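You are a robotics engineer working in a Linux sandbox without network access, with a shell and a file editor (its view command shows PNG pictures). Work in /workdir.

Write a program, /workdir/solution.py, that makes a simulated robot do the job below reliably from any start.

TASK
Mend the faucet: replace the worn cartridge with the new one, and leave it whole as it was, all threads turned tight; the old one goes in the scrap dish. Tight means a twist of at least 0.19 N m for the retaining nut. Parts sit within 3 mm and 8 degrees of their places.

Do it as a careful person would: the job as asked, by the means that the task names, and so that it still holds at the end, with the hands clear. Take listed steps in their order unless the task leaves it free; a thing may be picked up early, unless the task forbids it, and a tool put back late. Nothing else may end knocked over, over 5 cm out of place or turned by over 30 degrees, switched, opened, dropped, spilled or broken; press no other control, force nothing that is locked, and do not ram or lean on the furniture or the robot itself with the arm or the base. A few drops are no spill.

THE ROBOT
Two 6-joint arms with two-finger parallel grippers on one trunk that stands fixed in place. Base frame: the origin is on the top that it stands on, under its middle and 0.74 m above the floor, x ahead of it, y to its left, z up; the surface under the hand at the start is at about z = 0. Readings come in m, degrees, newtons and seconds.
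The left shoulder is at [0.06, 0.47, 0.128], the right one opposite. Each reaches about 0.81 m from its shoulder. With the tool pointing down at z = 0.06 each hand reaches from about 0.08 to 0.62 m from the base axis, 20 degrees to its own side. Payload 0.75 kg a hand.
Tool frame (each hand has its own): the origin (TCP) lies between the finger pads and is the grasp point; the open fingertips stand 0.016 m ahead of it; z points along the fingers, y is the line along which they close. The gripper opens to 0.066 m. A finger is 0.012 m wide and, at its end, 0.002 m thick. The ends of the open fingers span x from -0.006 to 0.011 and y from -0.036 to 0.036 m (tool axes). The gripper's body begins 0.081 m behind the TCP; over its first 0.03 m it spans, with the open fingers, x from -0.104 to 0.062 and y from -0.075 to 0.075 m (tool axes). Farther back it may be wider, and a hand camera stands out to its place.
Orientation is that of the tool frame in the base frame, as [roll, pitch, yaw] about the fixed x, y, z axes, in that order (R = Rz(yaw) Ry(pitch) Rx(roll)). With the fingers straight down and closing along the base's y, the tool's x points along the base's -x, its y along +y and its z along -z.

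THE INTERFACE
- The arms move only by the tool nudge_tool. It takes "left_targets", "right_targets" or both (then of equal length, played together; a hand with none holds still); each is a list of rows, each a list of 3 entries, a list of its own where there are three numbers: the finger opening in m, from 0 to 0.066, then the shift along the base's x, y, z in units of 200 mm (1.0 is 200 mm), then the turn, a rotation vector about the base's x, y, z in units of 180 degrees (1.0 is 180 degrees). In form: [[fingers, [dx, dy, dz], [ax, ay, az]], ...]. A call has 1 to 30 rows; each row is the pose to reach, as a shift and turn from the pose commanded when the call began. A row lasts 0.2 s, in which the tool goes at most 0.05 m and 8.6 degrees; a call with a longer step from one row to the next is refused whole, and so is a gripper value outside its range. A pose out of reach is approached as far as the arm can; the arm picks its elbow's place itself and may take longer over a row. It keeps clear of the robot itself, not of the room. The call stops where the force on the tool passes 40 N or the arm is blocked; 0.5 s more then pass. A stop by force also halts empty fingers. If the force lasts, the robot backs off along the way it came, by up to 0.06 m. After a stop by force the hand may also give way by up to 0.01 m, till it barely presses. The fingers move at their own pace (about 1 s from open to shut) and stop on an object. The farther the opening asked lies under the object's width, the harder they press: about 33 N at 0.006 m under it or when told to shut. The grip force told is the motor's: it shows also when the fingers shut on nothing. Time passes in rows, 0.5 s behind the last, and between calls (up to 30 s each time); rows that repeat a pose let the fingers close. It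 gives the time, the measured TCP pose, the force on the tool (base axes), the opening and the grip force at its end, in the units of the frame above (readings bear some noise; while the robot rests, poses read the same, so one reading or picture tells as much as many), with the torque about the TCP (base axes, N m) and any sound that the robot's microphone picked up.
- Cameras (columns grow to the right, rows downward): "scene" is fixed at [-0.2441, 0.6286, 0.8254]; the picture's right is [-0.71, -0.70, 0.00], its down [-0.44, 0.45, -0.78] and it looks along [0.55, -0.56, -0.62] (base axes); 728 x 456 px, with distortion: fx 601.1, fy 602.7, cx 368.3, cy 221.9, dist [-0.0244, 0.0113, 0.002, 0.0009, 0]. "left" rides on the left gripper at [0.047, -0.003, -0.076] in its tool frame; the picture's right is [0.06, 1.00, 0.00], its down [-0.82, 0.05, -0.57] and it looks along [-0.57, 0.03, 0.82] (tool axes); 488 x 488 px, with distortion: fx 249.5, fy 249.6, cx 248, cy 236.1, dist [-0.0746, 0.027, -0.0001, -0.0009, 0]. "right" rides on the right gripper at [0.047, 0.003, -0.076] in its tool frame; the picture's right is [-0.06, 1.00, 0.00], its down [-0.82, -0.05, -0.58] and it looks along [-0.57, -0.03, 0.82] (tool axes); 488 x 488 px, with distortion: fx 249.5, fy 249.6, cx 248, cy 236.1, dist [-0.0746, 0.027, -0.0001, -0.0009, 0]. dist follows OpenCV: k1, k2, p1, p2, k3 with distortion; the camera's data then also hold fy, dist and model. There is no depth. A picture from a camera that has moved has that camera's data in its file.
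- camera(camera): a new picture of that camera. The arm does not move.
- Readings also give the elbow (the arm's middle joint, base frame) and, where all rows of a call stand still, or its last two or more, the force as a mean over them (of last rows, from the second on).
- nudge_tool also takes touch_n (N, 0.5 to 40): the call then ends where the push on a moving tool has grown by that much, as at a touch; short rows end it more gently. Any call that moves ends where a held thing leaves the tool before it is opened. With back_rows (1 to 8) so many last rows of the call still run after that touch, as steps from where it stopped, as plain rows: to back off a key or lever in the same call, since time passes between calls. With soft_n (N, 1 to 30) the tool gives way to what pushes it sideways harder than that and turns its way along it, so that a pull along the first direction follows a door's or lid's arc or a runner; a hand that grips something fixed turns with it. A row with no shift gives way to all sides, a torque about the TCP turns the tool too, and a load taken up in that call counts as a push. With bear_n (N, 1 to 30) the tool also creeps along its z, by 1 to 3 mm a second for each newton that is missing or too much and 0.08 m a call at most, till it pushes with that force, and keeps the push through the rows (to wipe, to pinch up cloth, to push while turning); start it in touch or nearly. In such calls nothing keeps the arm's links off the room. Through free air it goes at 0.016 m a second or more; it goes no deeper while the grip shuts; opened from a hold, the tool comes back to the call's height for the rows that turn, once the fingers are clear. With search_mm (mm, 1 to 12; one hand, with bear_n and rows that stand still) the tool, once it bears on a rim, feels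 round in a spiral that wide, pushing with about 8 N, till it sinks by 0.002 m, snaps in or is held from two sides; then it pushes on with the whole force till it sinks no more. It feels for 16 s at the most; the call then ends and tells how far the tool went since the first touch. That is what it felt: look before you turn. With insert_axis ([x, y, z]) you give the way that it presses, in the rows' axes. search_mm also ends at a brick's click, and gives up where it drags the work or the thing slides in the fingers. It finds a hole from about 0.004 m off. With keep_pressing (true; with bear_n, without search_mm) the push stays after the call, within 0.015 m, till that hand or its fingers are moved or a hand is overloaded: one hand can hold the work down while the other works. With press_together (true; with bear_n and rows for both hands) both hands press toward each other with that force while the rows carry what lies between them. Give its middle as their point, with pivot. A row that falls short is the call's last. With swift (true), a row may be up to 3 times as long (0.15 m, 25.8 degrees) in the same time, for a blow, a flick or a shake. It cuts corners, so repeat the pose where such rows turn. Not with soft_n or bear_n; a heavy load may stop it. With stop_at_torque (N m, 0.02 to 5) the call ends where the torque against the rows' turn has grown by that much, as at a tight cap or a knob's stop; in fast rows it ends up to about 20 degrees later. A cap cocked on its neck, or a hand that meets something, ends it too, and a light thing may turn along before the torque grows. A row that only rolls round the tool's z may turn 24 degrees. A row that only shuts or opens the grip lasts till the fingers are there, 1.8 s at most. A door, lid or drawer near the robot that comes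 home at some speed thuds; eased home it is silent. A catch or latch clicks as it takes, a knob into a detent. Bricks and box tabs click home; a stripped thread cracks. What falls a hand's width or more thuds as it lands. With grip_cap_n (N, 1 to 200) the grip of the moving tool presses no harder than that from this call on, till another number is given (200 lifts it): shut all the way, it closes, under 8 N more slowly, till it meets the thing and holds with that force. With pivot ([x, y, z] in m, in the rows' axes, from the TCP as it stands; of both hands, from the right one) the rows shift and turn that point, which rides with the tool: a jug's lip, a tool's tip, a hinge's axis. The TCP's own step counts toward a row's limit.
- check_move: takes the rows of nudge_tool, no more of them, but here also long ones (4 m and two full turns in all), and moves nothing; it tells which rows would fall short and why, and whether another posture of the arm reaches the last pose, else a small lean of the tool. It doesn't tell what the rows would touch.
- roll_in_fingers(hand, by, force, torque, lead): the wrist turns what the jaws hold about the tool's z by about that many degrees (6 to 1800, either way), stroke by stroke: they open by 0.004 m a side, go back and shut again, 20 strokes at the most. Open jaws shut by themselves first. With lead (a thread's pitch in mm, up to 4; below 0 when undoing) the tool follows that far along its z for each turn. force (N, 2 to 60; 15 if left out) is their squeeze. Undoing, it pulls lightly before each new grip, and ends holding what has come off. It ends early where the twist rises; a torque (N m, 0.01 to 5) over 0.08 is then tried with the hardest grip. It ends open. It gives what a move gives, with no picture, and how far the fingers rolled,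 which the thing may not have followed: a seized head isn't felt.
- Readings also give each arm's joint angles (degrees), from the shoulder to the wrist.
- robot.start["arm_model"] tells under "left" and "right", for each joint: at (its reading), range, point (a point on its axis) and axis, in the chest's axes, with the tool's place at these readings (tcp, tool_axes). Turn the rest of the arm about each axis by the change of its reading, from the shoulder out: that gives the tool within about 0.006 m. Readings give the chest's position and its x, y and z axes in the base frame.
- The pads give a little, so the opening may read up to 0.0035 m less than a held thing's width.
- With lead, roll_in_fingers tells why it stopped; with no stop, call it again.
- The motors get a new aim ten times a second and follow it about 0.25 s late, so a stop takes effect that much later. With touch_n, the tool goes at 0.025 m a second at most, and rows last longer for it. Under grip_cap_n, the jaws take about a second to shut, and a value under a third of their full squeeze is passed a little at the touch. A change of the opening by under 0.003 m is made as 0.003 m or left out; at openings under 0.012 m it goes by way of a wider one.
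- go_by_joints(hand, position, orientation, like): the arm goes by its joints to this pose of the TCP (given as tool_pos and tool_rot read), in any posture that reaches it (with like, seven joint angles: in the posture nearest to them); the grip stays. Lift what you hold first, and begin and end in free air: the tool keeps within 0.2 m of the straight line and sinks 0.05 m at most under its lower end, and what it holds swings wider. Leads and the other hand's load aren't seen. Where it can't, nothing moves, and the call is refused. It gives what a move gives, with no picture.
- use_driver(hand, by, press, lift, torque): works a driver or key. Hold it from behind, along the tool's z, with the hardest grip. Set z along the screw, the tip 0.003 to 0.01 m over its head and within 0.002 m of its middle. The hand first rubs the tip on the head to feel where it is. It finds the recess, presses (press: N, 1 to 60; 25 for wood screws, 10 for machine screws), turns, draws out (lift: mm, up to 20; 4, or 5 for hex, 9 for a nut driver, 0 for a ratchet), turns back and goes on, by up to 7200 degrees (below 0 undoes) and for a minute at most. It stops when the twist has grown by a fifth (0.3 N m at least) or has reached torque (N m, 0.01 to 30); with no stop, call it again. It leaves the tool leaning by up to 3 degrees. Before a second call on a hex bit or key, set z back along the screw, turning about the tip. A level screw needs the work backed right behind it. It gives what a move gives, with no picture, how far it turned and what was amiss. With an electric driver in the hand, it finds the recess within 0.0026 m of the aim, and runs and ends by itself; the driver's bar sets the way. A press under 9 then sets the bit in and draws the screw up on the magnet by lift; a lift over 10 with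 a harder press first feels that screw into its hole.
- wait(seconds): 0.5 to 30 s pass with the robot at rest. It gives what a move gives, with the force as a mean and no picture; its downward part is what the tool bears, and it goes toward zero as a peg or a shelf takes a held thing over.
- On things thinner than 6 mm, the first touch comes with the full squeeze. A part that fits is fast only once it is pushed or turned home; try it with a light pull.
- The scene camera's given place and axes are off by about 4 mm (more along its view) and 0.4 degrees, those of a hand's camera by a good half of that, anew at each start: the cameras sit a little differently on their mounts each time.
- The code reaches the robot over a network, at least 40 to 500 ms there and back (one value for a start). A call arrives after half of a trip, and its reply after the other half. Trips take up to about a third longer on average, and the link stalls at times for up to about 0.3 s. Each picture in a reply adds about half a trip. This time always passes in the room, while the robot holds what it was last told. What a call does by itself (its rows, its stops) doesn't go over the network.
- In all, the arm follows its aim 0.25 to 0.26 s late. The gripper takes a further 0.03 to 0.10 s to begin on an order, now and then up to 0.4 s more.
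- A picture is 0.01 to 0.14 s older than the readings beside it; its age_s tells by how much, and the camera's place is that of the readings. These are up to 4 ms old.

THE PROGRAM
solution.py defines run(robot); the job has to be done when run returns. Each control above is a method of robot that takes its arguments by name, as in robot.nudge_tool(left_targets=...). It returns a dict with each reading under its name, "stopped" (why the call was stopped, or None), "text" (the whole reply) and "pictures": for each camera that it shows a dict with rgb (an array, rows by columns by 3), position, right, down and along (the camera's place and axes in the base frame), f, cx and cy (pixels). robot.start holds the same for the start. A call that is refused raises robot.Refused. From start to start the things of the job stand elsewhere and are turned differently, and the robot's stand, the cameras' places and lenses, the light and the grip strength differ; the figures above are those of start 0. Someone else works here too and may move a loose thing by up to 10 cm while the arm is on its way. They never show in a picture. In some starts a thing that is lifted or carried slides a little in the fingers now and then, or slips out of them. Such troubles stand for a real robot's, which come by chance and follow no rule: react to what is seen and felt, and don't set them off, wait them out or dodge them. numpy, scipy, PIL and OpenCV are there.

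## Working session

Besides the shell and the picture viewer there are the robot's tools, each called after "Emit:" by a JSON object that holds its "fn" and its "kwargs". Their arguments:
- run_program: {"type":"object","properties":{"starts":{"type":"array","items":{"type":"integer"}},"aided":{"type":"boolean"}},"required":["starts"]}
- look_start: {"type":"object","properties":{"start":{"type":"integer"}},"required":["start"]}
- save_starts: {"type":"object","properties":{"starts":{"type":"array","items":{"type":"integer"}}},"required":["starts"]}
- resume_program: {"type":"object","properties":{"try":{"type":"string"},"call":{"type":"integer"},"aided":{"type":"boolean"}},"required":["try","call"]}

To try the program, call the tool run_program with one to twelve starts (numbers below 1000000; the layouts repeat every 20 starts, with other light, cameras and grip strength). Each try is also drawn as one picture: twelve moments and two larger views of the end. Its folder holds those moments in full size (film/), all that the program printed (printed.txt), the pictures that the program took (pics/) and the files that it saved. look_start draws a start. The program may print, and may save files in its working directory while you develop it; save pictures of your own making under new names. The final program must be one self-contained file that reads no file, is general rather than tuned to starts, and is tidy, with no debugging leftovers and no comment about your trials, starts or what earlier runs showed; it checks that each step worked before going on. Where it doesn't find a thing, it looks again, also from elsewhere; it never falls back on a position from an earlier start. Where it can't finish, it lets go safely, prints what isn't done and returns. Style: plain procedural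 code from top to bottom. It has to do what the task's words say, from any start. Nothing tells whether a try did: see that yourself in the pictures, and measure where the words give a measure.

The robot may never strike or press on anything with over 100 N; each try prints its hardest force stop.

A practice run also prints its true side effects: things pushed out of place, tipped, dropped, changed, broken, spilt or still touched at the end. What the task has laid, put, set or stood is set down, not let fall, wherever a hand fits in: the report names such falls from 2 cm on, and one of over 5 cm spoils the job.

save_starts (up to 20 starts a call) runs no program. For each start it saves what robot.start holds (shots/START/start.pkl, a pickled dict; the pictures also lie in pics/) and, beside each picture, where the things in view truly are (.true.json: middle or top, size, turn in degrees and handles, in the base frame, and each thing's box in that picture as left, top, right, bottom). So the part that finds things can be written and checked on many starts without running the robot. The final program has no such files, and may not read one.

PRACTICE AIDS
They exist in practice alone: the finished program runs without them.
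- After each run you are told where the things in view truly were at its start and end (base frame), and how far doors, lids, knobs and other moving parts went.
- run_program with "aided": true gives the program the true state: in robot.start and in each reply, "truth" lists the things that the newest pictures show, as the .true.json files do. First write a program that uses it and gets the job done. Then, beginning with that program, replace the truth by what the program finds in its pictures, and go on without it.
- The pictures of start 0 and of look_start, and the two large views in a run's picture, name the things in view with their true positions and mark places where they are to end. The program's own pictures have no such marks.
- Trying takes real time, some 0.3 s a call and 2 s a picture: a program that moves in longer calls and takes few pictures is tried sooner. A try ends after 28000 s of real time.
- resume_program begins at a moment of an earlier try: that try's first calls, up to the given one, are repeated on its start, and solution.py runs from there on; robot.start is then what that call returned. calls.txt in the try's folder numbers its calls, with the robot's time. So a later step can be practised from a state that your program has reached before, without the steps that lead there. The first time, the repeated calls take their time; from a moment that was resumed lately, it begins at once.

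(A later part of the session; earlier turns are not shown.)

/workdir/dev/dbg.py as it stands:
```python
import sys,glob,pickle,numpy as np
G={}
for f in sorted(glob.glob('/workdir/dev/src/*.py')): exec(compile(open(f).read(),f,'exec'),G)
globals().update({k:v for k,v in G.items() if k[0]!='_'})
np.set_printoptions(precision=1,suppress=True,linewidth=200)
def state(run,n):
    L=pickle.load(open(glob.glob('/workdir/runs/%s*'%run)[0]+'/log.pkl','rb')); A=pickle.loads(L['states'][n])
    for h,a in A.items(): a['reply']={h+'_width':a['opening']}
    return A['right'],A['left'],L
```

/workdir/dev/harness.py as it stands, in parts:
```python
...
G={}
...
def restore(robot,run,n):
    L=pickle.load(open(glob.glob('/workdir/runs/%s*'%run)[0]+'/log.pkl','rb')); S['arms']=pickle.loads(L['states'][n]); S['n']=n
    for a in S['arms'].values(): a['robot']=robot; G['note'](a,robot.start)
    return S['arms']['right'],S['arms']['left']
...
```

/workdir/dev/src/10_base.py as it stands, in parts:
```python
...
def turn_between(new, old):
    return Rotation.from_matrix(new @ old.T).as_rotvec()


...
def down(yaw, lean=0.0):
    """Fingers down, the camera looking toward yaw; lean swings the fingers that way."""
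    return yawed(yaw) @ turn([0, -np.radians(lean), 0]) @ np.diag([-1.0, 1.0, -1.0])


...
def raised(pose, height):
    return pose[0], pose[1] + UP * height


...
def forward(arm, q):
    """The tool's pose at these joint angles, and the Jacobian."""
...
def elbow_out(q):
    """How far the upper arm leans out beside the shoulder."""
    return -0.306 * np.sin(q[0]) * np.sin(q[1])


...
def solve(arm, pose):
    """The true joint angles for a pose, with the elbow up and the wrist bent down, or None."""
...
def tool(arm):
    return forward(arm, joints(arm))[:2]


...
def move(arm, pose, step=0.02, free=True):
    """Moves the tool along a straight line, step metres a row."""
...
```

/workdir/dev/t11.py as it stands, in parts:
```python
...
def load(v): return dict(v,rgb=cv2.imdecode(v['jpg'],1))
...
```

```bash
cd /workdir; f=runs/041_start140/log.txt; grep -n "park\|set_down" $f | sed 's/  */ /g' | cut -c1-100 | head -14; n=$(grep -m1 "Mishap" $f | awk '{print $1}'); awk -v a=$((n-14)) -v b=$((n+70)) '$1+0>=a && $1+0<=b' $f | grep -v "scan#" | sed 's/  */ /g' | cut -c1-170 | head -60
```

```text
25: 57 park() right
26: 57 set_down([ 120. -160. 0.5] y18.8 t[0. 0.]) right
47: 77 park() right
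48: 77 set_down([ 180. -240. 0.5] y-57.8 t[0. 0.]) right
102: 145 park() right
103: 145 set_down([ 420. -340. 0.5] y155.5 t[0. 0.]) right
125: 166 park() right
126: 166 set_down([ 260. -440. 0.5] y-111.7 t[0. 0.]) right
150: 190 set_down([ 301.7 -318. 4.5] y-147.8 t[0. 0.], dish) right
172: 212 set_down([300. 20. -1.2] y-122.2 t[0. 0.]) left
 250 T pressure ring [0.207, -0.409, 0.004] -112.0 0 [0.0, 0.008]
 250 fit#48 v[50] 80 0.12 [ 269.4 -450.1 0.5] y-111.7 t[0. 0.] d [10.2 -8. 0. ] 0.0
 250 SIGHT ring 1 False 0.12
 250 search(ring) right
 253 travel([ 248.9 -491. 280. ] y-102.0 t[0. 0.]) -> [ 249. -491.1 282.4] y-102.1 t[ 0.2 -0.1] F[4.3 1.3 3.5] Mz -0.12 w 60.1
 255 travel([ 209.3 -440.3 280. ] y178.0 t[0. 0.]) -> [ 210. -440.2 284. ] y178.1 t[0.2 0.1] F[ 4.4 -1.8 4.7] Mz 0.14 w 60.1
 257 travel([ 261.1 -392.1 280. ] y88.0 t[0. 0.]) -> [ 261.6 -392.3 282.1] y87.9 t[-0.7 -0.3] F[-4.8 -4. -5.5] Mz 0.09 w 60.1
 260 travel([ 208.9 -414.7 48.3] y-120.0 t[0. 0.]) -> [ 209.7 -414.1 48.1] y-119.2 t[-0.4 -0.1] F[1.7 0. 3. ] Mz 0.09 w 60.1
 261 fit#51 v[55] 80 1.22 [ 209.8 -415.1 0.5] y0.0 t[0. 0.] d [ 0.9 -0.4 0. ] 0.0
 261 SIGHT ring 1 True 1.22
 264 fit#52 v[55, 56] 80 1.20 [ 210. -415. 0.3] y0.0 t[0. 0.] d [ 0.2 0.1 -0.2] 0.0
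 264 SIGHT ring 2 True 1.20
 264 !! Mishap: something is in the right hand's way.
 264 free_hand() right
 266 fingers(0.066) -> 0.066 [ 206.9 -416.5 65. ] y-120.4 t[-0.2 0.1] F[-3. -0.8 -4. ] Mz -0.06 w 66.0
 267 search(ring) right
 270 travel([ 210.1 -465. 280. ] y-89.9 t[0. 0.]) -> [ 214.6 -466.1 297.1] y-89.7 t[0.9 0.5] F[ 4.2 -2.5 4.8] Mz 0.10 w 66.0
 273 travel([ 232.8 -242.2 280. ] y-169.9 t[0. 0.]) -> [ 230.5 -241.1 291.4] y-170.2 t[1.3 0.4] F[3.8 6.9 5.2] Mz -0.13 w 66.0
 276 travel([ 237.2 -275. 280. ] y100.1 t[0. 0.]) -> [ 236.2 -274.4 283.4] y100.2 t[-0.1 -0.4] F[4.8 5.6 5.3] Mz 0.14 w 66.0
 277 put_on(ring) right
 277 pick(ring) right
 279 travel([ 209.1 -414.6 48.3] y-120.0 t[0. 0.]) -> [ 193.4 -419.5 91.7] y-120.0 t[0.8 0.7] F[-0.6 2.6 3.3] Mz -0.09 w 60.1
 280 fit#55 v[61] 80 1.33 [ 209.8 -415. 0.5] y0.0 t[0. 0.] d [ 0.8 -0.4 0. ] 0.0
 280 SIGHT ring 1 True 1.33
 283 fit#56 v[61, 62] 80 1.34 [ 209.9 -414.8 -0.3] y0.0 t[0. 0.] d [ 0.1 0.2 -0.8] 0.0
 283 SIGHT ring 2 True 1.34
 283 !! Mishap: something is in the right hand's way.
 283 free_hand() right
 284 STOP stopped in row 2 (right hand): the arm was blocked (upper arm on something outside); the commanded pose is now the measured one
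 284 !! Mishap: the right arm was stopped (stopped in row 2 (right hand): the arm was blocked (upper arm on something outside); the commanded pose is now the measured one
 284 free_hand() right
 286 fingers(0.066) -> 0.066 [ 159.5 -434.4 99. ] y-120.3 t[-4.3 -1. ] F[ 1.4 -0.1 3.2] Mz -0.13 w 66.0
 287 search(ring) right
 290 travel([ 280. -380. 270.] y150.0 t[-8.6 5. ]) -> [ 267.7 -380.9 99.8] y149.7 t[-9. 2.] F[-6.3 -1.4 -2.1] Mz 0.18 w 66.0
 292 T worn cartridge [0.299, -0.31, 0.046] -146.0 0 [0.004, 0.088]
 292 T scrap dish [0.3, -0.307, 0.014] -110.0 0 [0.0, 0.028]
 292 STOP stopped in row 5 (right hand): the force on the tool passed its limit at 50 N (the readings are from after the stop); the commanded pose is now the measured one
 292 !! Mishap: the right arm was stopped (stopped in row 5 (right hand): the force on the tool passed its limit at 50 N (the readings are from after the stop); the comma
 292 free_hand() right
 294 fingers(0.066) -> 0.066 [ 260.4 -382.7 19.6] y148.9 t[-2.6 3.6] F[-1.6 -0.3 1.6] Mz 0.02 w 66.0
 296 search(ring) right
 299 travel([ 210.1 -464.8 280. ] y-89.8 t[0. 0.]) -> [ 228. -457.4 276.4] y-90.2 t[-5.2 1.7] F[5.5 1.9 4.3] Mz -0.13 w 66.0
 301 travel([ 232.8 -242.2 280. ] y-169.8 t[0. 0.]) -> [ 252.5 -243. 278.7] y-169.4 t[2.1 3.3] F[-3.4 -5.8 -6. ] Mz 0.09 w 66.0
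 303 travel([ 237.1 -274.9 280. ] y100.2 t[0. 0.]) -> [ 255. -277.7 280. ] y99.5 t[ 5.2 -3.3] F[5.8 3.5 5.2] Mz 0.11 w 66.0
 304 put_on(ring) right
 304 pick(ring) right
 306 travel([ 209.2 -414.2 48.3] y-120.0 t[0. 0.]) -> [ 207.3 -416.9 51.4] y-119.0 t[-3.3 2.2] F[ 1.8 -1. 4. ] Mz 0.09 w 60.1
 307 fit#59 v[69] 80 1.19 [ 209.9 -415.1 0.5] y0.0 t[0. 0.] d [ 0.8 -0.9 0. ] 0.0
 307 SIGHT ring 1 True 1.19
 310 fit#60 v[69, 70] 80 1.20 [ 209.9 -415.1 0.3] y0.0 t[0. 0.] d [-0. 0.1 -0.2] 0.0
 310 SIGHT ring 2 True 1.20
 310 !! Mishap: something is in the right hand's way.
 310 free_hand() right
 312 fingers(0.066) -> 0.066 [ 203.8 -420.6 71.3] y-117.1 t[-4.4 2.9] F[-0.3 3.3 -5.1] Mz -0.08 w 66.0
 313 search(ring) right
 316 travel([ 210. -465.1 280. ] y-89.9 t[0. 0.]) -> [ 226.4 -459.6 291.9] y-90.2 t[-2.8 -0.7] F[3.8 2.2 4.9] Mz -0.12 w 66.0
 319 travel([ 232.8 -242.2 280. ] y-169.9 t[0. 0.]) -> [ 243. -247.6 295.1] y-169.9 t[4.5 3.1] F[2. 0.6 3.2] Mz 0.13 w 66.0
 322 travel([ 237.2 -275. 280. ] y100.1 t[0. 0.]) -> [ 242.2 -276.1 287.6] y100.0 t[ 5.7 -4.3] F[3.4 5.3 5. ] Mz -0.09 w 66.0
 323 put_on(ring) right
 323 pick(ring) right
```

View /workdir/runs/041_start140/film.png

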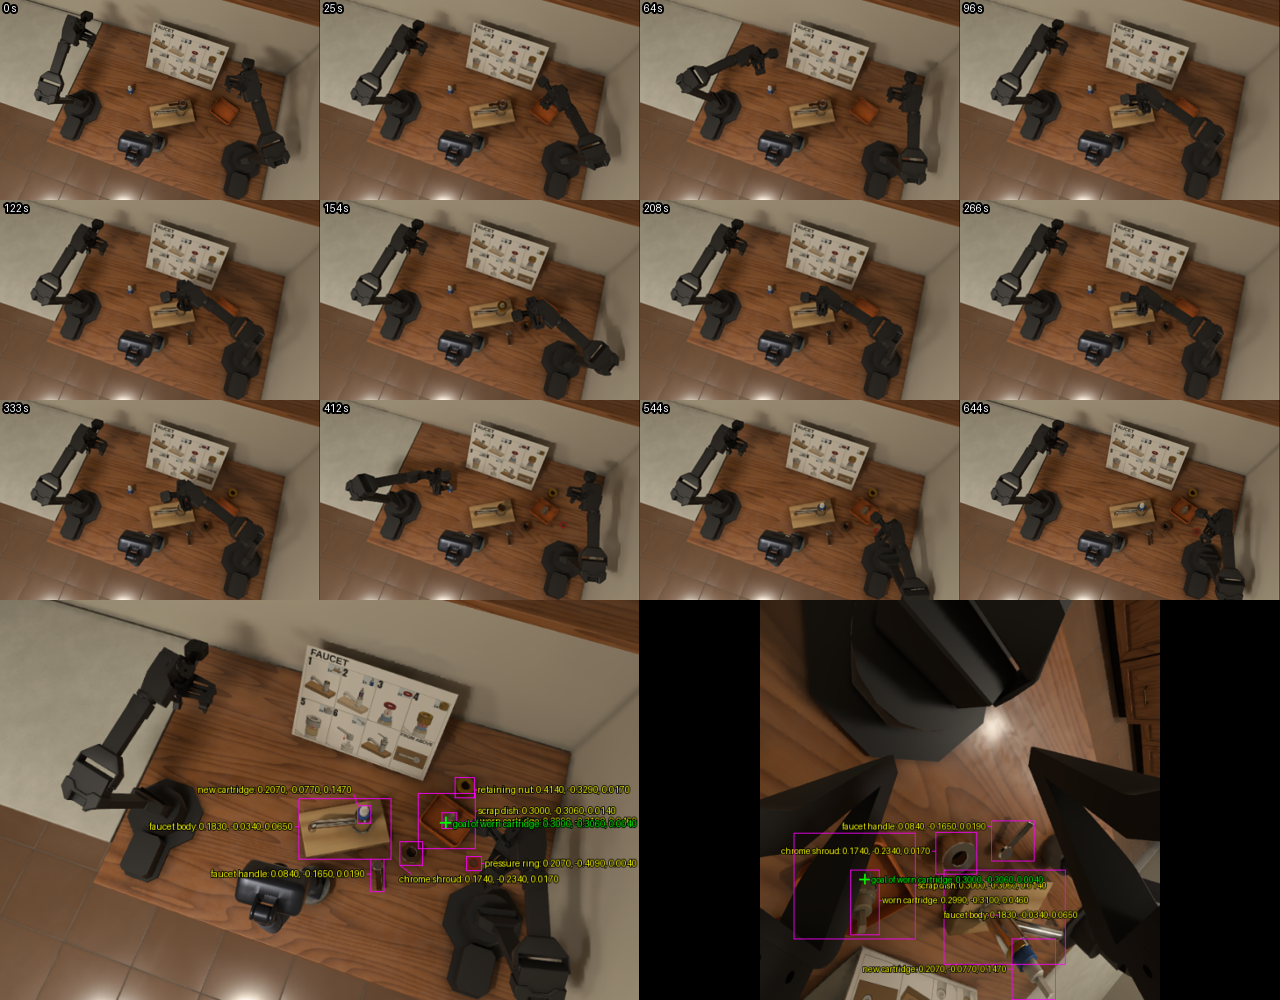

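```bash
cd /workdir/dev; python - <<'EOF'
from dbg import *
L=pickle.load(open('/workdir/runs/041_start140/log.pkl','rb'))
for n in [255,257,259,260,262,263,264,266,269,270,278,279,281,282,283,284,286,288,289,290,292]:
    a=pickle.loads(L['states'][n])['right']; q=a['q']
    print(n,np.degrees(q),'aim-q',np.degrees(a['aim']-q),'sag',np.degrees(a['sag']),'tcp',forward(a,q+a['offset'])[1]*1000,'out %.0f back %.0f'%(1000*elbow_out(q),-306*np.cos(q[0])*np.sin(q[1])))
print(np.degrees(a['limits']).T,np.degrees(a['offset']))
EOF
sed -n 259,266p ../runs/041_start140/calls.txt | cut -c1-200; cat walls.py | head -30
```

```text
255 [ 11.2 -38.  112.3   3.5 105.9  16.1] aim-q [ 0.4 -0.3  0.1  0.1  0.   0.4] sag [ 0.   0.2 -0.1  0.1 -0.1 -0. ] tcp [ 210.  -440.2  284. ] out 36 back 185
257 [ 21.1 -25.8 104.9   3.5 102.  116.2] aim-q [ 0.4 -0.  -1.   0.1 -0.4  0.3] sag [ 0.   0.  -0.1  0.1 -0.2  0. ] tcp [ 261.6 -392.3  282.1] out 48 back 124
259 [ 20.2 -37.  111.9   3.3 105.4 -36. ] aim-q [-0.1 -0.3  0.1  0.2 -0.2 -0.9] sag [ 0.1  0.1 -0.   0.1 -0.2 -0.2] tcp [ 208.4 -415.8  283.5] out 64 back 173
260 [ 20.4 -27.1 152.9   3.5  55.1 -37.3] aim-q [ 0.3 -0.1  0.3  0.2 -0.5  0.2] sag [ 0.1 -0.1  0.1  0.1 -0.3  0.1] tcp [ 209.7 -414.1   48.1] out 49 back 131
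262 [ 19.8 -27.8 153.1   3.5  54.8 -37.1] aim-q [ 0.1 -0.4  0.2  0.  -0.3  0.6] sag [ 0.2 -0.   0.1  0.1 -0.2  0.2] tcp [ 211.2 -415.5   49.2] out 48 back 135
263 [ 19.8 -27.  153.5   3.4  53.5 -37. ] aim-q [ 0.8  5.8  3.   0.1 -8.3  0.6] sag [ 0.4  0.8  1.   0.1 -1.1  0.2] tcp [ 211.6 -415.5   45. ] out 47 back 131
264 [ 19.8 -27.  153.5   3.4  53.5 -37. ] aim-q [ 0.8  5.8  3.   0.1 -8.3  0.6] sag [ 0.4  0.8  1.   0.1 -1.1  0.2] tcp [ 211.6 -415.5   45. ] out 47 back 131
266 [ 19.8 -31.  151.5   3.6  60.1 -36.8] aim-q [ 0.5  4.7  2.6 -0.2 -7.7  0.1] sag [ 0.4  0.8  1.   0.1 -1.1  0.2] tcp [ 206.9 -416.5   65. ] out 53 back 148
269 [  1.  -36.3 106.4   4.2 110.  -86.1] aim-q [ 1.1 -2.2  6.5 -0.9 -4.6  0.5] sag [ 0.8 -0.7  2.7 -0.6 -2.8  0.3] tcp [ 214.1 -464.8  308.6] out 3 back 181
270 [  0.8 -37.4 109.3   3.9 107.5 -86.3] aim-q [ 2.2 -2.4  6.7 -1.2 -4.9  1.7] sag [ 1.6 -1.2  3.6 -0.8 -3.6  1.1] tcp [ 214.6 -466.1  297.1] out 3 back 186
278 [ 19.1 -37.2 111.7   4.4 104.4 -37.5] aim-q [ 0.9 -1.3  6.1 -0.4 -4.4  0.3] sag [ 0.5 -1.1  6.1  0.1 -5.1  0.1] tcp [ 211.4 -414.   284.7] out 61 back 175
279 [ 20.1 -38.8 150.1   3.9  68.2 -37. ] aim-q [  1.   10.4   9.2  -0.5 -18.5   0.8] sag [ 0.6 -0.2  7.  -0.1 -6.   0.3] tcp [ 193.4 -419.5   91.7] out 66 back 180
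281 [ 20.1 -41.1 149.4   3.8  71.8 -36.6] aim-q [  0.7  13.7  10.7  -0.6 -23.    0.3] sag [ 0.6  0.6  7.8 -0.4 -6.8  0.2] tcp [ 186.2 -422.5  100.6] out 69 back 189
282 [ 19.2 -44.2 150.7   4.1  74.6 -37.9] aim-q [  1.8  23.7  13.6  -1.2 -36.    1.1] sag [ 1.2  1.5  8.7 -0.9 -7.7  0.6] tcp [ 172.8 -428.3  101.2] out 70 back 202
283 [ 19.2 -44.2 150.7   4.1  74.6 -37.9] aim-q [  1.8  23.7  13.6  -1.2 -36.    1.1] sag [ 1.2  1.5  8.7 -0.9 -7.7  0.6] tcp [ 172.8 -428.3  101.2] out 70 back 202
284 [ 18.6 -45.5 147.4   3.8  82.1 -37.5] aim-q [0. 0. 0. 0. 0. 0.] sag [ 1.2  1.5  8.7 -0.9 -7.7  0.6] tcp [ 164.  -433.6  121.1] out 70 back 207
286 [ 18.9 -44.4 151.3   3.9  77.9 -37.9] aim-q [ 1.   0.5  4.3 -1.  -3.5  0.9] sag [ 1.2  1.5  8.7 -0.9 -7.7  0.6] tcp [ 159.5 -434.4   99. ] out 69 back 203
288 [ 19.  -44.4 151.4   3.8  77.9 -37.7] aim-q [  1.1   0.  -16.3  -0.8  18.5   0.9] sag [ 1.2  0.7  7.8 -0.9 -6.8  0.6] tcp [ 159.4 -434.3   98.8] out 70 back 202
289 [ 19.  -44.4 151.4   3.8  77.9 -37.8] aim-q [  1.2   1.2 -26.2  -0.8  26.5   1.2] sag [ 1.2  0.7  7.  -0.9 -6.   0.9] tcp [ 159.2 -434.4   98.7] out 70 back 202
290 [ 18.9 -14.2 131.4   8.6  71.2  50. ] aim-q [ -1.8  -3.5 -23.4   1.5  26.6   1.7] sag [ 0.4 -0.2  6.1 -0.  -5.1  1.1] tcp [ 267.7 -380.9   99.8] out 24 back 71
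292 [ 19.9  -6.6 141.9   8.6  50.5  49.5] aim-q [0. 0. 0. 0. 0. 0.] sag [ 0.4 -0.2  6.1 -0.  -5.1  1.1] tcp [ 261.7 -382.5   21.8] out 12 back 33
[[-175. -104.    2. -175. -105. -175.]
 [ 175.   70.  178.  175.  126.  175.]] [ 0.   0.3 -0.4 -3.5 -0.3 -3.1]
259 500.8 s nudge_tool
260 504.0 s nudge_tool
261 504.3 s camera
262 505.5 s nudge_tool
263 506.5 s nudge_tool
264 506.8 s camera
265 508.3 s nudge_tool
266 510.0 s nudge_tool
from load import *
from lay import layout
ims=[]
for s in range(20):
    st=pickle.load(open('/workdir/shots/%d/start.pkl'%s,'rb')); p=st['pictures']['scene']
    v=dict(rgb=p['rgb'],dist=np.array(p.get('dist',np.zeros(5)),float),lens=np.array([[p['f'],0,p['cx']],[0,p.get('fy',p['f']),p['cy']],[0,0,1]])); v['rot'],v['pos']=camera_pose(p)
    X,Y=np.meshgrid(np.arange(0.9,-0.1,-0.004),np.arange(0.7,-0.9,-0.004),indexing='ij')
    uv=project(v,np.stack([X,Y,0*X],-1)).astype(np.float32); im=gam(cv2.remap(v['rgb'],uv[...,0],uv[...,1],cv2.INTER_LINEAR),0.7)
    P=lambda x,y:(int((0.7-y)/0.004),int((0.9-x)/0.004))
    for x in (0.5,0.6,0.7): 
        for y in np.arange(-0.9,0.71,0.1): cv2.circle(im,P(x,y),1,(0,255,0),-1)
    for x in np.arange(0,0.5,0.1):
        for y in (-0.6,-0.7,-0.8): cv2.circle(im,P(x,y),1,(0,255,255),-1)
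    l=layout(s).get('faucet leaflet')
    cv2.putText(im,'%d %s'%(s,l['centre'][0] if l else ''),(5,16),0,0.6,(255,255,0),2); ims.append(im)
sheet(ims,4)
```

```bash
cd /workdir; cat > solution.py <<'EOF'
import sys; sys.path.insert(0,'/workdir/dev')
import harness as H, numpy as np
from harness import G
globals().update({k:v for k,v in G.items() if k[0]!='_' and k not in('run','print')})
def run(robot):
    right,left=H.restore(robot,'041_start140',262)
    def chk(pose):
        rot0,pos0,_=forward(right,right['aim'])
        up=[0.066,[0,0,0.8],[0,0,0]]
        over=[0.066,((pose[1]-pos0)/0.2*[1,1,0]+[0,0,0.8]).tolist(),(turn_between(pose[0],rot0)/np.pi).tolist()]
        r=robot.check_move(right_targets=[up,over,[0.066,((pose[1]-pos0)/0.2).tolist(),over[2]]]); return r
    first=True
    for d in (0.14,0.16,0.18,0.2):
        for yaw in (20,110,-70,180):
            pose=down(yaw),np.array([0.06+d*np.cos(0.35),-0.47+d*np.sin(0.35),0.018]); q=solve(right,pose); r=chk(pose)
            if first: print(r.keys()); first=False
            print(d,yaw,None if q is None else np.degrees(q).round(),r['text'][:230])
    move(right,raised(tool(right),-0.03),step=0.008); print(right['reply']['text'][:600]); print([k for k in right['reply']])
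EOF
```

```text
(no output)
```

Emit:
{"fn": "resume_program", "kwargs": {"try": "041_start140", "call": 262}}

```text
start 140: the program ran to its end; ended at 512 s after 17 calls; force stops 0; side effects: none; picture: runs/042_start140/film.png
truly, at the start (base frame, m): faucet body middle [0.183, -0.034, 0.065], turned -61.0 degrees; new cartridge middle [0.241, 0.24, 0.042], turned -70.0 degrees; chrome shroud middle [0.207, -0.078, 0.143], turned -61.0 degrees; faucet handle middle [0.193, -0.053, 0.189], turned -61.0 degrees; scrap dish top [0.297, -0.31, 0.004], turned -110.0 degrees; scrap dish middle [0.297, -0.31, 0.014], turned -110.0 degrees; faucet leaflet middle [0.505, -0.005, 0.133], turned -93.0 degrees
truly, at the end (base frame, m): faucet body middle [0.183, -0.034, 0.065], turned -61.0 degrees; new cartridge middle [0.207, -0.077, 0.147], turned -61.0 degrees; pressure ring middle [0.207, -0.409, 0.004], turned -112.0 degrees; chrome shroud middle [0.174, -0.234, 0.017], turned -57.0 degrees; retaining nut middle [0.414, -0.329, 0.017], turned -146.0 degrees; faucet handle middle [0.084, -0.165, 0.019], turned 20.0 degrees; worn cartridge middle [0.296, -0.313, 0.046], turned -147.0 degrees; scrap dish top [0.297, -0.31, 0.004], turned -110.0 degrees; scrap dish middle [0.297, -0.31, 0.014], turned -110.0 degrees
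9.   -0.   47. -160.] right hand would fall short: row 3 (row 3: the arm would meet the robot's body; short by 0.027 m and 0.0 degrees; no clear posture reaches the last pose from here; it does with the tool turned by [-11.0, 11.0, 0.0] degrees about t
0.16 20 [ 20. -21. 156.   0.  45.  -0.] every row is in reach
0.16 110 [ 20. -21. 156.  -0.  45. -90.] right hand would fall short: row 3 (row 3: the arm would meet the robot's body; short by 0.05 m and 0.0 degrees; no clear posture reaches the last pose from here; it does with the tool turned by [-5.0, 14.0, 0.0] degrees about the
0.16 -70 [ 20. -21. 156.   0.  45.  90.] right hand would fall short: row 3 (row 3: the arm would meet the robot's body; short by 0.052 m and 0.0 degrees; no clear posture reaches the last pose from here; it does with the tool turned by [-5.0, 14.0, 0.0] degrees about th
0.16 180 [  20.  -21.  156.   -0.   45. -160.] every row is in reach
0.18 20 [ 20. -17. 152.   0.  44.  -0.] every row is in reach
0.18 110 [ 20. -17. 152.  -0.  44. -90.] every row is in reach
0.18 -70 [ 20. -17. 152.   0.  44.  90.] every row is in reach
0.18 180 [  20.  -17.  152.   -0.   44. -160.] every row is in reach
0.2 20 [ 20. -13. 149.   0.  44.  -0.] every row is in reach
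0.2 110 [ 20. -13. 149.  -0.  44. -90.] every row is in reach
0.2 -70 [ 20. -13. 149.   0.  44.  90.] every row is in reach
0.2 180 [  20.  -13.  149.   -0.   44. -160.] every row is in reach
clock: 511.6
left_tool_pos: [0.2965, 0.4165, 0.2791]
left_tool_rot: [-179.0, -0.5, -177.6]
left_ft_force: [0.8, -0.5, 0.5]
left_moment: [0.02, 0.04, -0.01]
left_width: 0.0546
left_grip_force: 0.0
left_joint angles: [11.8, -21.1, 0.0, 101.7, 1.2, 99.8, 14.4]
left_elbow: [0.0081, 0.481, 0.429]
right_tool_pos: [0.2054, -0.4076, 0.0449]
right_tool_rot: [178.0, 2.0, -125.4]
right_ft_force: [1.1, 0.1, 5.5]
right_moment: [-0.1, 0.14, 0.14]
right_width: 0.0601
right_grip_force: 0.1
right_joint angles: [19.7, -27.5, 0.0, 153.7, 3.4, 53.4, -37.0]
right_elbow: [-0.0208, -0.499, 0.422]
right hand out of r
['stopped', 'text', 'clock', 'left_tool_pos', 'left_tool_rot', 'left_ft_force', 'left_moment', 'left_width', 'left_grip_force', 'left_joint angles', 'left_elbow', 'right_tool_pos', 'right_tool_rot', 'right_ft_force', 'right_moment', 'right_width', 'right_grip_force', 'right_joint angles', 'right_elbow', 'right hand out of reach, approached as far as the arm can', "right joints allow a turn about the tool's z of", 'chest position', 'chest axes', 'pictures']
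```

```bash
cd /workdir; f=runs/041_start141/log.txt; n=$(grep -m1 "Mishap" $f | awk '{print $1}'); awk -v a=$((n-30)) -v b=$((n+40)) '$1+0>=a && $1+0<=b' $f | grep -v "scan#" | sed 's/  */ /g' | cut -c1-170 | head -64
```

```text
 395 fingers(0.066) -> 0.066 [ 222.8 -123.7 151.7] y-44.2 t[-0.5 0.6] F[ 0.9 3. -1.3] Mz -0.02 w 66.0
 396 lift_clear() -> [ 222.5 -123.8 228.1] y-44.1 t[-0.5 0.8] F[-4.3 -5.2 -4.3] Mz -0.07 w 66.0
 397 fit#70 v[67] 48 1.09 [ 225.2 -126.1 -0. ] y-44.0 t[0. 0.] d [ 1.2 -1. 0. ] 1.2
 397 fit#71 v[67] 136 1.14 [ 223.8 -125.2 -0. ] y-44.0 t[0. 0.] d [-0.3 -0.1 0. ] 0.0
 397 SIGHT faucet ['shroud'] 1 True 1.09
 397 put_on(handle) right
 397 pick(handle) right
 399 travel([ 120. -220.8 77.8] y17.0 t[0. 0.]) -> [ 119.2 -224.9 77.9] y17.1 t[ 0.7 -0.2] F[0.9 0.7 3.6] Mz 0.11 w 55.2
 400 fit#72 v[68] 114 1.06 [ 119.5 -220.7 0.8] y17.0 t[0. 0.] d [-0.5 0.1 0. ] 0.0
 400 SIGHT handle 1 True 1.06
 403 fit#73 v[68, 69] 114 1.02 [ 119.7 -220.8 0.9] y16.8 t[0. 0.] d [ 0.2 -0.1 0.2] -0.2
 403 SIGHT handle 2 True 1.02
 408 settle([ 119.7 -220.8 20.9] y16.8 t[0. 0.]) -> [ 119.2 -222.1 21.1] y16.5 t[-0.2 0.1] F[ 1.7 0.8 -0.7] Mz 0.01 w 55.2
 409 fingers(0) -> 0.028 [ 119.2 -222.1 21.3] y16.5 t[-0.2 0.1] F[0.3 5. 0.1] Mz -0.04 w 28.0
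 410 fit#74 v[70] 114 1.00 [ 119.9 -222.6 0.9] y15.0 t[0. 0.] d [ 0.2 -1.9 0. ] -1.8
 411 H faucet handle below TCP 1.9 tilt 0 z 0.028 w 28.0 
 411 lift_clear() -> [ 118.4 -221.6 49.9] y16.4 t[-0.4 0.1] F[-1. -0.9 -5.6] Mz 0.01 w 28.0
 411 mount() right
 413 travel([194.5 -97.3 231.4] y-42.5 t[-0. 0.2]) -> [194.4 -95.3 232.2] y-42.2 t[-1.1 0.5] F[-4.1 -8.7 -5.6] Mz 0.11 w 28.0
 414 fit#75 v[71] 48 0.46 [ 228.2 -128.4 -0. ] y-44.6 t[0. 0.] d [ 4.4 -3.2 0. ] -0.6
 414 fit#76 v[71] 136 1.07 [ 224.2 -125.4 -0. ] y-44.6 t[0. 0.] d [ 0.4 -0.2 0. ] 0.0
 414 SIGHT faucet ['shroud'] 1 True 1.01
 414 fit#77 v[71] 114 1.19 [194.7 -95.9 212.2] y-44.2 t[ 1. -0.3] d [0.8 0.1 0.5] -0.5
 421 settle([ 223.6 -124.6 213.9] y-42.6 t[-0. 0.2], 0.0005) -> [ 224.9 -124.4 213.4] y-42.4 t[-0.1 -0. ] F[-3.7 -9.2 -5.8] Mz 0.10 w 28.0
 422 ENTRY handle v72 true off [ 1. -1.2] est [ 0.8 -1. ] inhand [ 1. 0.2 19.9] dyaw 1.0 tilt 1 z 191.0 est 193.5
 424 lower([ 224.2 -125.4 169. ] y-44.6 t[0. 0.], 0.005) -> 0.01905 [ 223.4 -122.3 208. ] y-42.7 t[0.3 0.8] F[2.2 6.2 8.3] Mz -0.12 w 28.0
 424 !! Mishap: the handle doesn't go onto its seat.
 424 free_hand() right
 425 lift_clear() -> [ 224.2 -119.7 236.2] y-42.6 t[0.2 0.9] F[-4.3 -8.6 -5.9] Mz -0.01 w 28.0
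 425 park() right
 425 set_down([ 120. -220. 0.8] y14.5 t[0. 0.]) right
 427 travel([ 119. -220.1 50.7] y16.5 t[-0.2 0.1]) -> [ 116.9 -226.4 52.1] y16.4 t[ 0.3 -0.1] F[-1. 1.5 2.3] Mz 0.02 w 28.0
 431 lower([ 120. -220. 0.8] y14.5 t[0. 0.], 0.003) -> 0.0003355 [ 119.8 -219.7 21. ] y16.8 t[0.2 0.7] F[-2.8 -3.9 11.1] Mz -0.07 w 28.0
 433 fingers(0.055) -> 0.0552 [ 119.8 -219.7 21.1] y16.8 t[0.2 0.8] F[ 0. 5.6 -2.7] Mz -0.06 w 55.2
 434 lift_clear(handle) -> [ 120.6 -218.5 77.6] y17.0 t[0.5 1.2] F[ 0.5 -1.1 -5.7] Mz 0.08 w 55.2
 434 put_on(handle) right
 434 pick(handle) right
 435 travel([ 120.9 -219.4 77.8] y14.5 t[0. 0.]) -> [ 120. -220.5 76.9] y14.6 t[-0.3 -0.1] F[-2.8 -5.8 -1.4] Mz 0.18 w 55.2
 436 fit#78 v[73] 114 1.04 [ 120.4 -220.2 0.8] y15.4 t[0. 0.] d [-0.5 -0.8 0. ] 0.9
 436 SIGHT handle 1 True 1.04
 439 fit#79 v[73, 74] 114 0.97 [ 120.5 -220. 1.4] y15.3 t[0. 0.] d [0.1 0.2 0.6] -0.1
 439 SIGHT handle 2 True 0.97
 440 settle([ 120.5 -220. 21.4] y15.3 t[0. 0.]) -> [ 120.6 -220.5 21.5] y15.3 t[0.3 0.2] F[ 1.9 -1.6 -5.1] Mz 0.10 w 55.2
 441 fingers(0) -> 0.0284 [ 120.5 -219.9 22.2] y15.3 t[0.3 0.4] F[ 0.3 -0.4 -0.2] Mz 0.09 w 28.4
 442 fit#80 v[75] 114 1.03 [ 120.9 -220.4 1.4] y14.4 t[0. 0.] d [ 0.3 -0.5 0. ] -0.9
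 443 H faucet handle below TCP 3.0 tilt 0 z 0.032 w 28.4 
 443 lift_clear() -> [ 120.1 -218.5 54. ] y15.4 t[0.2 0.4] F[-0.7 -0.9 -5.7] Mz -0.06 w 28.4
 443 mount() right
 444 !! Mishap: the handle slipped in the fingers.
 444 free_hand() right
 445 lift_clear() -> [ 122.4 -209.9 252. ] y15.8 t[-0.8 -4. ] F[-1.8 -6.3 -6. ] Mz 0.01 w 24.8
 445 park() right
 445 set_down([ 120. -220. 0.8] y15.7 t[0. 0.]) right
 447 H faucet handle below TCP 37.4 tilt 41 z -0.026 w 25.2 SLID
 447 travel([ 119.7 -219.5 51.6] y16.5 t[0.3 0.4]) -> [ 119.5 -224.6 56.4] y15.8 t[0.3 0.2] F[2.1 2. 4.3] Mz 0.13 w 25.2
 448 H faucet handle below TCP 21.7 tilt 15 z -0.015 w 25.2 SLID
 449 H faucet handle below TCP 19.5 tilt 10 z -0.011 w 25.2 SLID
 449 lower([ 120. -220. 0.8] y15.7 t[0. 0.], 0.003) -> 0.01385 [ 123.9 -217.6 35.5] y16.3 t[0.9 1.7] F[ 4.9 -0.6 17.6] Mz -0.04 w 25.2
 449 !! Mishap: something is in the way of the handle.
 449 free_hand() right
 450 lift_clear() -> [ 122. -218.5 63.1] y16.1 t[0.4 1.6] F[ 0.1 0.2 -5.9] Mz -0.05 w 24.8
 450 park() right
 450 set_down([ 380. -320. 0.8] y-155.7 t[0. 0.]) right
 454 travel([ 380.4 -320.4 51.6] y-154.9 t[-0.3 -0.5]) -> [ 377.2 -322. 53.2] y-155.0 t[-0.3 0.3] F[1.3 0.9 2.5] Mz -0.08 w 24.8
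```

```bash
cd /workdir; f=runs/041_start143/log.txt; n=$(grep -m1 "Mishap" $f | awk '{print $1}'); awk -v a=$((n-12)) -v b=$((n+1)) '$1+0>=a && $1+0<=b' $f | grep -v "scan#" | sed 's/  */ /g' | cut -c1-170; echo ....; n=$(grep "Mishap" $f | sed -n 2p | awk '{print $1}');  awk -v a=$((n-14)) -v b=$((n+75)) '$1+0>=a && $1+0<=b' $f | grep -v "scan#" | sed 's/  */ /g' | cut -c1-170 | head -70
```

```text
 43 take_off(handle) right
 43 pick(handle) right
 45 travel([254.4 -21.7 254.4] y-69.6 t[0. 0.]) -> [254.7 -21.2 248.3] y-69.7 t[-0.1 -0.4] F[3.7 7.5 4.4] Mz 0.07 w 55.0
 46 fit#5 v[20] 48 1.43 [256.3 -24. 8.4] y-69.7 t[0. 0.] d [ 1.9 -2.3 0. ] -0.1
 46 fit#6 v[20] 114 1.21 [254.6 -23.1 8.4] y-69.7 t[0. 0.] d [ 0.2 -1.4 0. ] 0.0
 46 SIGHT faucet ['handle'] 1 True 1.21
 49 fit#7 v[20, 21] 48 1.18 [255.8 -22.5 8.4] y-69.8 t[0. 0.] d [1.2 0.6 0. ] -0.0
 49 fit#8 v[20, 21] 114 1.00 [254.8 -22.9 9.7] y-69.8 t[0. 0.] d [0.1 0.2 1.3] 0.0
 49 SIGHT faucet ['handle'] 2 True 1.00
 54 settle([254.8 -22.9 198.7] y-69.8 t[0. 0.]) -> [255.4 -21.7 201.2] y-69.8 t[0.1 0.5] F[ 4.4 10.2 4.9] Mz 0.02 w 55.0
 55 fingers(0) -> 0.0308 [254.3 -22.1 200.8] y-69.7 t[0.1 0.4] F[4.9 9.3 4.9] Mz 0.01 w 30.8
 55 !! Mishap: the fingers don't shut on the handle.
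 55 free_hand() right
....
 275 lift_clear() -> [253.4 -25.5 239.8] y-69.6 t[0.3 1. ] F[ -6. -14.4 -6.3] Mz 0.03 w 40.2
 276 fit#53 v[55] 48 1.22 [255.6 -22.5 7.5] y-69.7 t[0. 0.] d [1.3 0.1 0. ] -0.1
 276 fit#54 v[55] 128 0.95 [254. -22.2 7.5] y-69.7 t[0. 0.] d [-0.3 0.4 0. ] -0.0
 276 SIGHT faucet ['cartridge'] 1 True 0.95
 276 put_on(ring) right
 276 pick(ring) right
 278 travel([ 139.1 -240.6 56.2] y-109.3 t[0. 0.]) -> [ 139.4 -239.1 56.6] y-109.5 t[-0.1 -0.2] F[-0.1 1.6 3.1] Mz -0.08 w 60.1
 279 fit#55 v[56] 80 1.23 [ 139.3 -240.6 8.4] y-109.3 t[0. 0.] d [ 0.2 -0. 0. ] -0.0
 279 SIGHT ring 1 True 1.23
 282 fit#56 v[56, 57] 80 1.24 [ 139.5 -240.2 6.8] y-109.3 t[0. 0.] d [ 0.2 0.4 -1.6] -0.0
 282 SIGHT ring 2 True 1.24
 282 settle([ 139.5 -240.2 24.6] y-109.3 t[0. 0.]) -> [ 139.4 -240.7 25.3] y-109.0 t[0. 0.] F[1.6 0.7 4.2] Mz 0.01 w 60.1
 283 T pressure ring [0.138, -0.24, 0.004] -97.0 0 [0.0, 0.008]
 283 fingers(0) -> 0.0374 [ 139.2 -241.4 24.5] y-109.1 t[-0.1 -0.3] F[ 0.5 -2.5 4.2] Mz 0.03 w 37.4
 284 fit#57 v[58] 80 1.16 [ 139.5 -240.3 6.8] y-109.3 t[0. 0.] d [ 0. -0.2 0. ] -0.0
 285 H pressure ring below TCP 20.5 tilt 0 z 0.03 w 37.4 
 285 lift_clear() -> [ 139.6 -240.6 54.5] y-109.1 t[-0.1 -0.6] F[ 0.4 -0.3 -5.5] Mz -0.01 w 37.4
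 285 mount() right
 287 travel([240.6 14.3 236.3] y-69.6 t[1. 2.1]) -> [240.3 10.9 241.3] y-69.8 t[1.3 2.2] F[ -6.6 -16.9 -8.5] Mz -0.11 w 37.4
 288 fit#58 v[59] 48 0.65 [254. -15.6 7.5] y-69.7 t[0. 0.] d [-0.1 6.6 0. ] 0.1
 288 fit#59 v[59] 128 1.14 [254.9 -22.5 7.5] y-69.7 t[0. 0.] d [ 0.8 -0.3 0. ] -0.0
 288 SIGHT faucet ['cartridge'] 1 True 1.14
 288 fit#60 v[59] 80 0.98 [240.8 12.6 223.7] y-70.0 t[-1.2 -2.5] d [ 0.6 -0. 0.1] -0.0
 289 T pressure ring [0.259, 0.028, 0.037] 119.0 180 [0.033, 0.041]
 289 STOP stopped in row 2 (right hand): the held thing left the tool; the commanded pose is now the measured one
 289 !! Mishap: the ring slipped in the fingers.
 289 free_hand() right
 291 fingers(0.066) -> 0.0659 [254.5 -21.8 239.9] y-69.5 t[0.3 0.3] F[ 1.9 4.7 -1. ] Mz 0.02 w 65.9
 292 search(ring) right
 295 travel([291. -56.7 280. ] y-43.5 t[0.4 0.8]) -> [292.3 -56.7 280.5] y-43.7 t[-0.4 1.3] F[ 8.7 15.7 8.1] Mz -0.12 w 65.9
 297 travel([227.1 -63.9 280. ] y-123.5 t[0. 0.]) -> [227.5 -62.5 281.8] y-123.3 t[ 1.2 -0.9] F[ 6.5 14.6 7.5] Mz 0.09 w 65.9
 299 travel([222.1 -27.8 280. ] y146.5 t[0.3 0.8]) -> [221.8 -27.8 286.2] y146.6 t[ 0.1 -1.6] F[ -4.7 -15.3 -8.2] Mz 0.06 w 65.9
 300 search(ring) right
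 303 travel([ 280. -380. 270.] y150.0 t[-8.6 5. ]) -> [ 277.6 -379.6 272. ] y149.8 t[-8.6 4.1] F[6.5 3.1 4.9] Mz -0.09 w 65.9
 305 travel([ 260. -270. 270.] y-160.0 t[0. 0.]) -> [ 257.5 -270.9 271.4] y-160.1 t[0.4 0.2] F[-3.5 -5.6 -4.8] Mz -0.06 w 65.9
 307 travel([ 300. -180. 270.] y180.0 t[0. 0.]) -> [ 299.8 -184.3 273.4] y-179.8 t[-0.3 -0.5] F[-5.5 -7.6 -6.9] Mz 0.09 w 65.9
 310 travel([270. -60. 260.] y-170.0 t[9.8 1.7]) -> [271.2 -59.9 257.6] y-170.0 t[9.7 1.1] F[ 6.6 14.3 6. ] Mz 0.05 w 65.9
 312 travel([180. -60. 260.] y-120.0 t[-5. -8.6]) -> [182. -59.5 262.1] y-119.7 t[-4.3 -5.6] F[ -3.9 -12.1 -7. ] Mz -0.09 w 65.9
 314 travel([ 190. -140. 260.] y-90.0 t[0. 9.9]) -> [ 189.9 -141. 260.8] y-91.1 t[-0. 11.3] F[2.4 8. 4.5] Mz -0.13 w 65.9
 316 travel([ 300. -100. 260.] y-40.0 t[ 7.6 -6.4]) -> [ 300.6 -101.3 260.4] y-39.6 t[ 5.8 -4.7] F[ -6.6 -10.7 -6.4] Mz -0.06 w 65.9
 319 travel([ 340. -270. 250.] y-80.0 t[ 2.6 -14.6]) -> [ 339.8 -270.3 245.5] y-79.7 t[ 2. -14.2] F[7.6 6.1 3.6] Mz 0.04 w 65.9
 322 travel([ 300. -420. 280.] y180.0 t[0. 0.]) -> [ 300.1 -420.8 282.2] y179.9 t[-0. -2.1] F[6.1 2. 4.1] Mz 0.04 w 65.9
 322 fetch(ring) left
 322 pick(ring) left
 323 !! Mishap: a place is out of the left arm's reach.
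 323 free_hand() left
 325 fingers(0.066) -> 0.0655 [137. 108.8 279. ] y-135.9 t[ 42.5 -19.7] F[ 1.4 3.4 -2.5] Mz -0.06 w 65.5
 326 search(ring) left
 328 travel([ 95.9 105.4 280. ] y173.0 t[0. 0.]) -> [ 97.4 103.9 278.3] y172.9 t[0.1 0. ] F[-2.8 8.6 -6.4] Mz 0.13 w 65.5
 330 travel([142.9 149.2 280. ] y93.0 t[0. 0.]) -> [144. 146.6 279.1] y93.1 t[0. 0.4] F[ 1.3 -9.8 5.7] Mz 0.09 w 65.5
 332 travel([195.4 101.9 280. ] y3.0 t[0. 0.]) -> [194.6 103.4 279.7] y3.2 t[0.2 0.1] F[-4.4 9.4 -7.5] Mz 0.16 w 65.5
 333 search(ring) left
 337 travel([280. 380. 270.] y-150.0 t[-8.6 -5. ]) -> [280.3 379.1 271.3] y-150.0 t[-8.6 -5.1] F[ 6. -0.8 3.9] Mz 0.03 w 65.5
 339 travel([260. 270. 270.] y160.0 t[0. 0.]) -> [262. 269.6 269.7] y160.2 t[-0.3 0.1] F[-4.6 5.1 -6. ] Mz 0.10 w 65.5
 341 travel([300. 180. 270.] y180.0 t[0. 0.]) -> [299.8 180.3 271.3] y179.9 t[ 0.1 -0.1] F[-6.7 8.7 -6.3] Mz -0.14 w 65.5
 344 travel([270. 60. 260.] y170.0 t[ 9.8 -1.7]) -> [271.3 58.8 259. ] y170.0 t[ 9.6 -1.6] F[ 6.3 -12.9 5.5] Mz -0.04 w 65.5
 346 travel([180. 60. 260.] y120.0 t[-5. 8.6]) -> [180.4 59.7 262.2] y119.9 t[-4.3 7. ] F[-4.5 14.4 -8.2] Mz 0.17 w 65.5
 348 travel([190. 140. 260.] y90.0 t[ 0. -9.9]) -> [190.3 140.4 262.1] y90.2 t[ 0.4 -9.9] F[ 2.4 -8.5 4.5] Mz 0.10 w 65.5
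 350 travel([300. 100. 260.] y40.0 t[7.6 6.4]) -> [299.4 99.7 262.8] y40.0 t[7.8 6.5] F[-6.7 11.5 -7.6] Mz 0.09 w 65.5
 353 travel([340. 270. 250.] y80.0 t[ 2.6 14.6]) -> [339.1 269.1 249.7] y79.9 t[ 2.6 14.9] F[ 8.2 -7. 4.3] Mz -0.08 w 65.5
 356 travel([300. 420. 280.] y180.0 t[0. 0.]) -> [298.9 421.3 279.4] y-179.7 t[ 0.1 -0.3] F[ 5.5 -1.1 5.3] Mz -0.10 w 65.5
 357 travel([ 300. -420. 280.] y180.0 t[0. 0.]) -> [ 297.7 -420.6 281. ] y179.9 t[-0.3 -1.3] F[2.9 2.5 0.4] Mz -0.07 w 65.9
 357 fetch(ring) left
 357 pick(ring) left
 359 travel([245.7 20.4 82.6] y30.0 t[-28.5 -16.4]) -> [250.9 19.9 86. ] y29.9 t[-27.8 -16.7] F[ 2.3 -2.1 4.2] Mz 0.07 w 59.7
 360 fit#123 v[86] 80 1.19 [243.8 18.1 35.9] y0.0 t[0. 0.] d [ 1.1 -0.6 0. ] 0.0
 360 SIGHT ring 1 True 1.19
 363 fit#124 v[86, 87] 80 1.15 [244.9 18.7 37.3] y0.0 t[0. 0.] d [1.1 0.6 1.4] 0.0
 363 SIGHT ring 2 True 1.15
```

```bash
cd /workdir; f=runs/041_start143/log.txt; awk -v a=363 -v b=385 '$1+0>=a && $1+0<=b' $f | grep -v "scan#" | sed 's/  */ /g' | cut -c1-170 | head -30; awk -v a=322 -v b=322 '$1+0>=a && $1+0<=b' $f | grep "scan#" | sort -k5 -r | head -3;  awk -v a=300 -v b=300 '$1+0>=a && $1+0<=b' $f | grep "scan#" ; grep calibrate $f; cat runs/04[01]*/log.txt runs/03[57]*/log.txt | awk '/ pick\(/ {p=$2} /fingers\(0\) ->/ {print p, $4*1000}' | sort -k1,1 -k2,2n | awk '{a[$1]=a[$1]" "$2} END {for (k in a) {n=split(a[k],b," "); print k,n,b[1],b[2],b[3],b[int(n/2)],b[n-2],b[n-1],b[n]}}'
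```

```text
 363 fit#124 v[86, 87] 80 1.15 [244.9 18.7 37.3] y0.0 t[0. 0.] d [1.1 0.6 1.4] 0.0
 363 SIGHT ring 2 True 1.15
 368 settle([247.9 20.4 54.1] y30.0 t[-28.5 -16.4]) -> [248.8 19.9 56.3] y29.9 t[-28.7 -16.7] F[ 0.3 -0.5 2.3] Mz 0.07 w 59.7
 369 fingers(0) -> 0.0374 [248.7 20.4 56.2] y30.2 t[-28.7 -16.7] F[ 5. -4.3 5.3] Mz -0.04 w 37.4
 370 fit#125 v[88] 80 0.92 [245.5 16.9 37.3] y0.0 t[0. 0.] d [ 0.6 -1.8 0. ] 0.0
 371 H pressure ring below TCP 19.5 tilt 179 z 0.052 w 37.4 
 371 lift_clear() -> [246.4 22.6 75.5] y31.0 t[-29.5 -15.9] F[ 0.1 1.1 -6.7] Mz -0.04 w 37.4
 371 set_down([380. -60. 5.4] y31.0 t[0. 0.]) left
 372 H pressure ring below TCP 20.4 tilt 116 z 0.193 w 37.4 SLID
 374 travel([381. -55.3 54.3] y61.2 t[-16.1 -29.1]) -> [380.2 -57.3 58.5] y61.0 t[-15.8 -29.4] F[-10.6 12.3 0.9] Mz 0.06 w 37.4
 376 lower([380. -60. 5.4] y31.0 t[0. 0.], 0.003) -> 0.0153 [381.6 -57.6 39.6] y60.9 t[-16. -29.4] F[-13.5 16.6 5.8] Mz 0.02 w 37.4
 376 !! Mishap: something is in the way of the ring.
 376 free_hand() left
 377 lift_clear() -> [380.7 -56.8 58.9] y61.4 t[-16.7 -28.7] F[-0.2 0.3 -5.6] Mz -0.05 w 37.4
 377 park() left
 377 set_down([380. 160. 5.4] y165.8 t[0. 0.]) left
 380 travel([376. 157.4 54.3] y-164.1 t[32. 9.1]) -> [374.4 157.9 55.7] y-163.5 t[31.7 8.7] F[ 1.3 -1.1 3.8] Mz 0.04 w 37.4
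 382 lower([380. 160. 5.4] y165.8 t[0. 0.], 0.003) -> 0.01475 [376.4 155.6 39. ] y-163.6 t[32.3 8.6] F[-6.9 5.7 12.7] Mz 0.07 w 37.4
 382 !! Mishap: something is in the way of the ring.
 382 free_hand() left
 383 lift_clear() -> [375.5 156.9 64.3] y-163.7 t[32. 8.8] F[ 0.1 0.7 -5.5] Mz -0.01 w 37.4
 383 park() left
 383 set_down([300. 160. 5.4] y-22.4 t[0. 0.]) left
 300     scan#61 v[61, 62, 63] 46 0.90 [254.1 -22.8   8.4] y-70.1 t[0. 0.] 0.4s
 300     scan#62 v[61, 62, 63] 40 0.50 [253.9 -23.4 149.4] y0.0 t[0. 0.] 0.2s
 300     scan#63 v[61, 62, 63] 40 0.58 [256.5 -23.1 147.1] y-4.9 t[-14.9   0.8] 1.4s
  21     calibrate (1190, 676) [ 0.  -0.4 -0.2 -1.   0.5 -0. ] [ 1.2 -0.2 -5.6] table 8.4
  42     calibrate (687, 183) [ 0.  -0.3 -0.   4.3  1.7 -3.1] [-1.3 -0.1 -6. ] table 5.4
pick(ring) 44 37.4 37.4 37.4 37.8 38 38 38
pick(nut) 319 49.5 49.5 49.5 49.9 50.5 50.5 50.6
pick(shroud) 44 57.2 57.3 57.4 58.1 58.2 58.2 58.2
pick(cartridge) 68 6.9 6.9 7 7.2 22.9 22.9 22.9
pick(handle) 45 27.4 27.4 27.5 28 28.5 29.3 30.8
```

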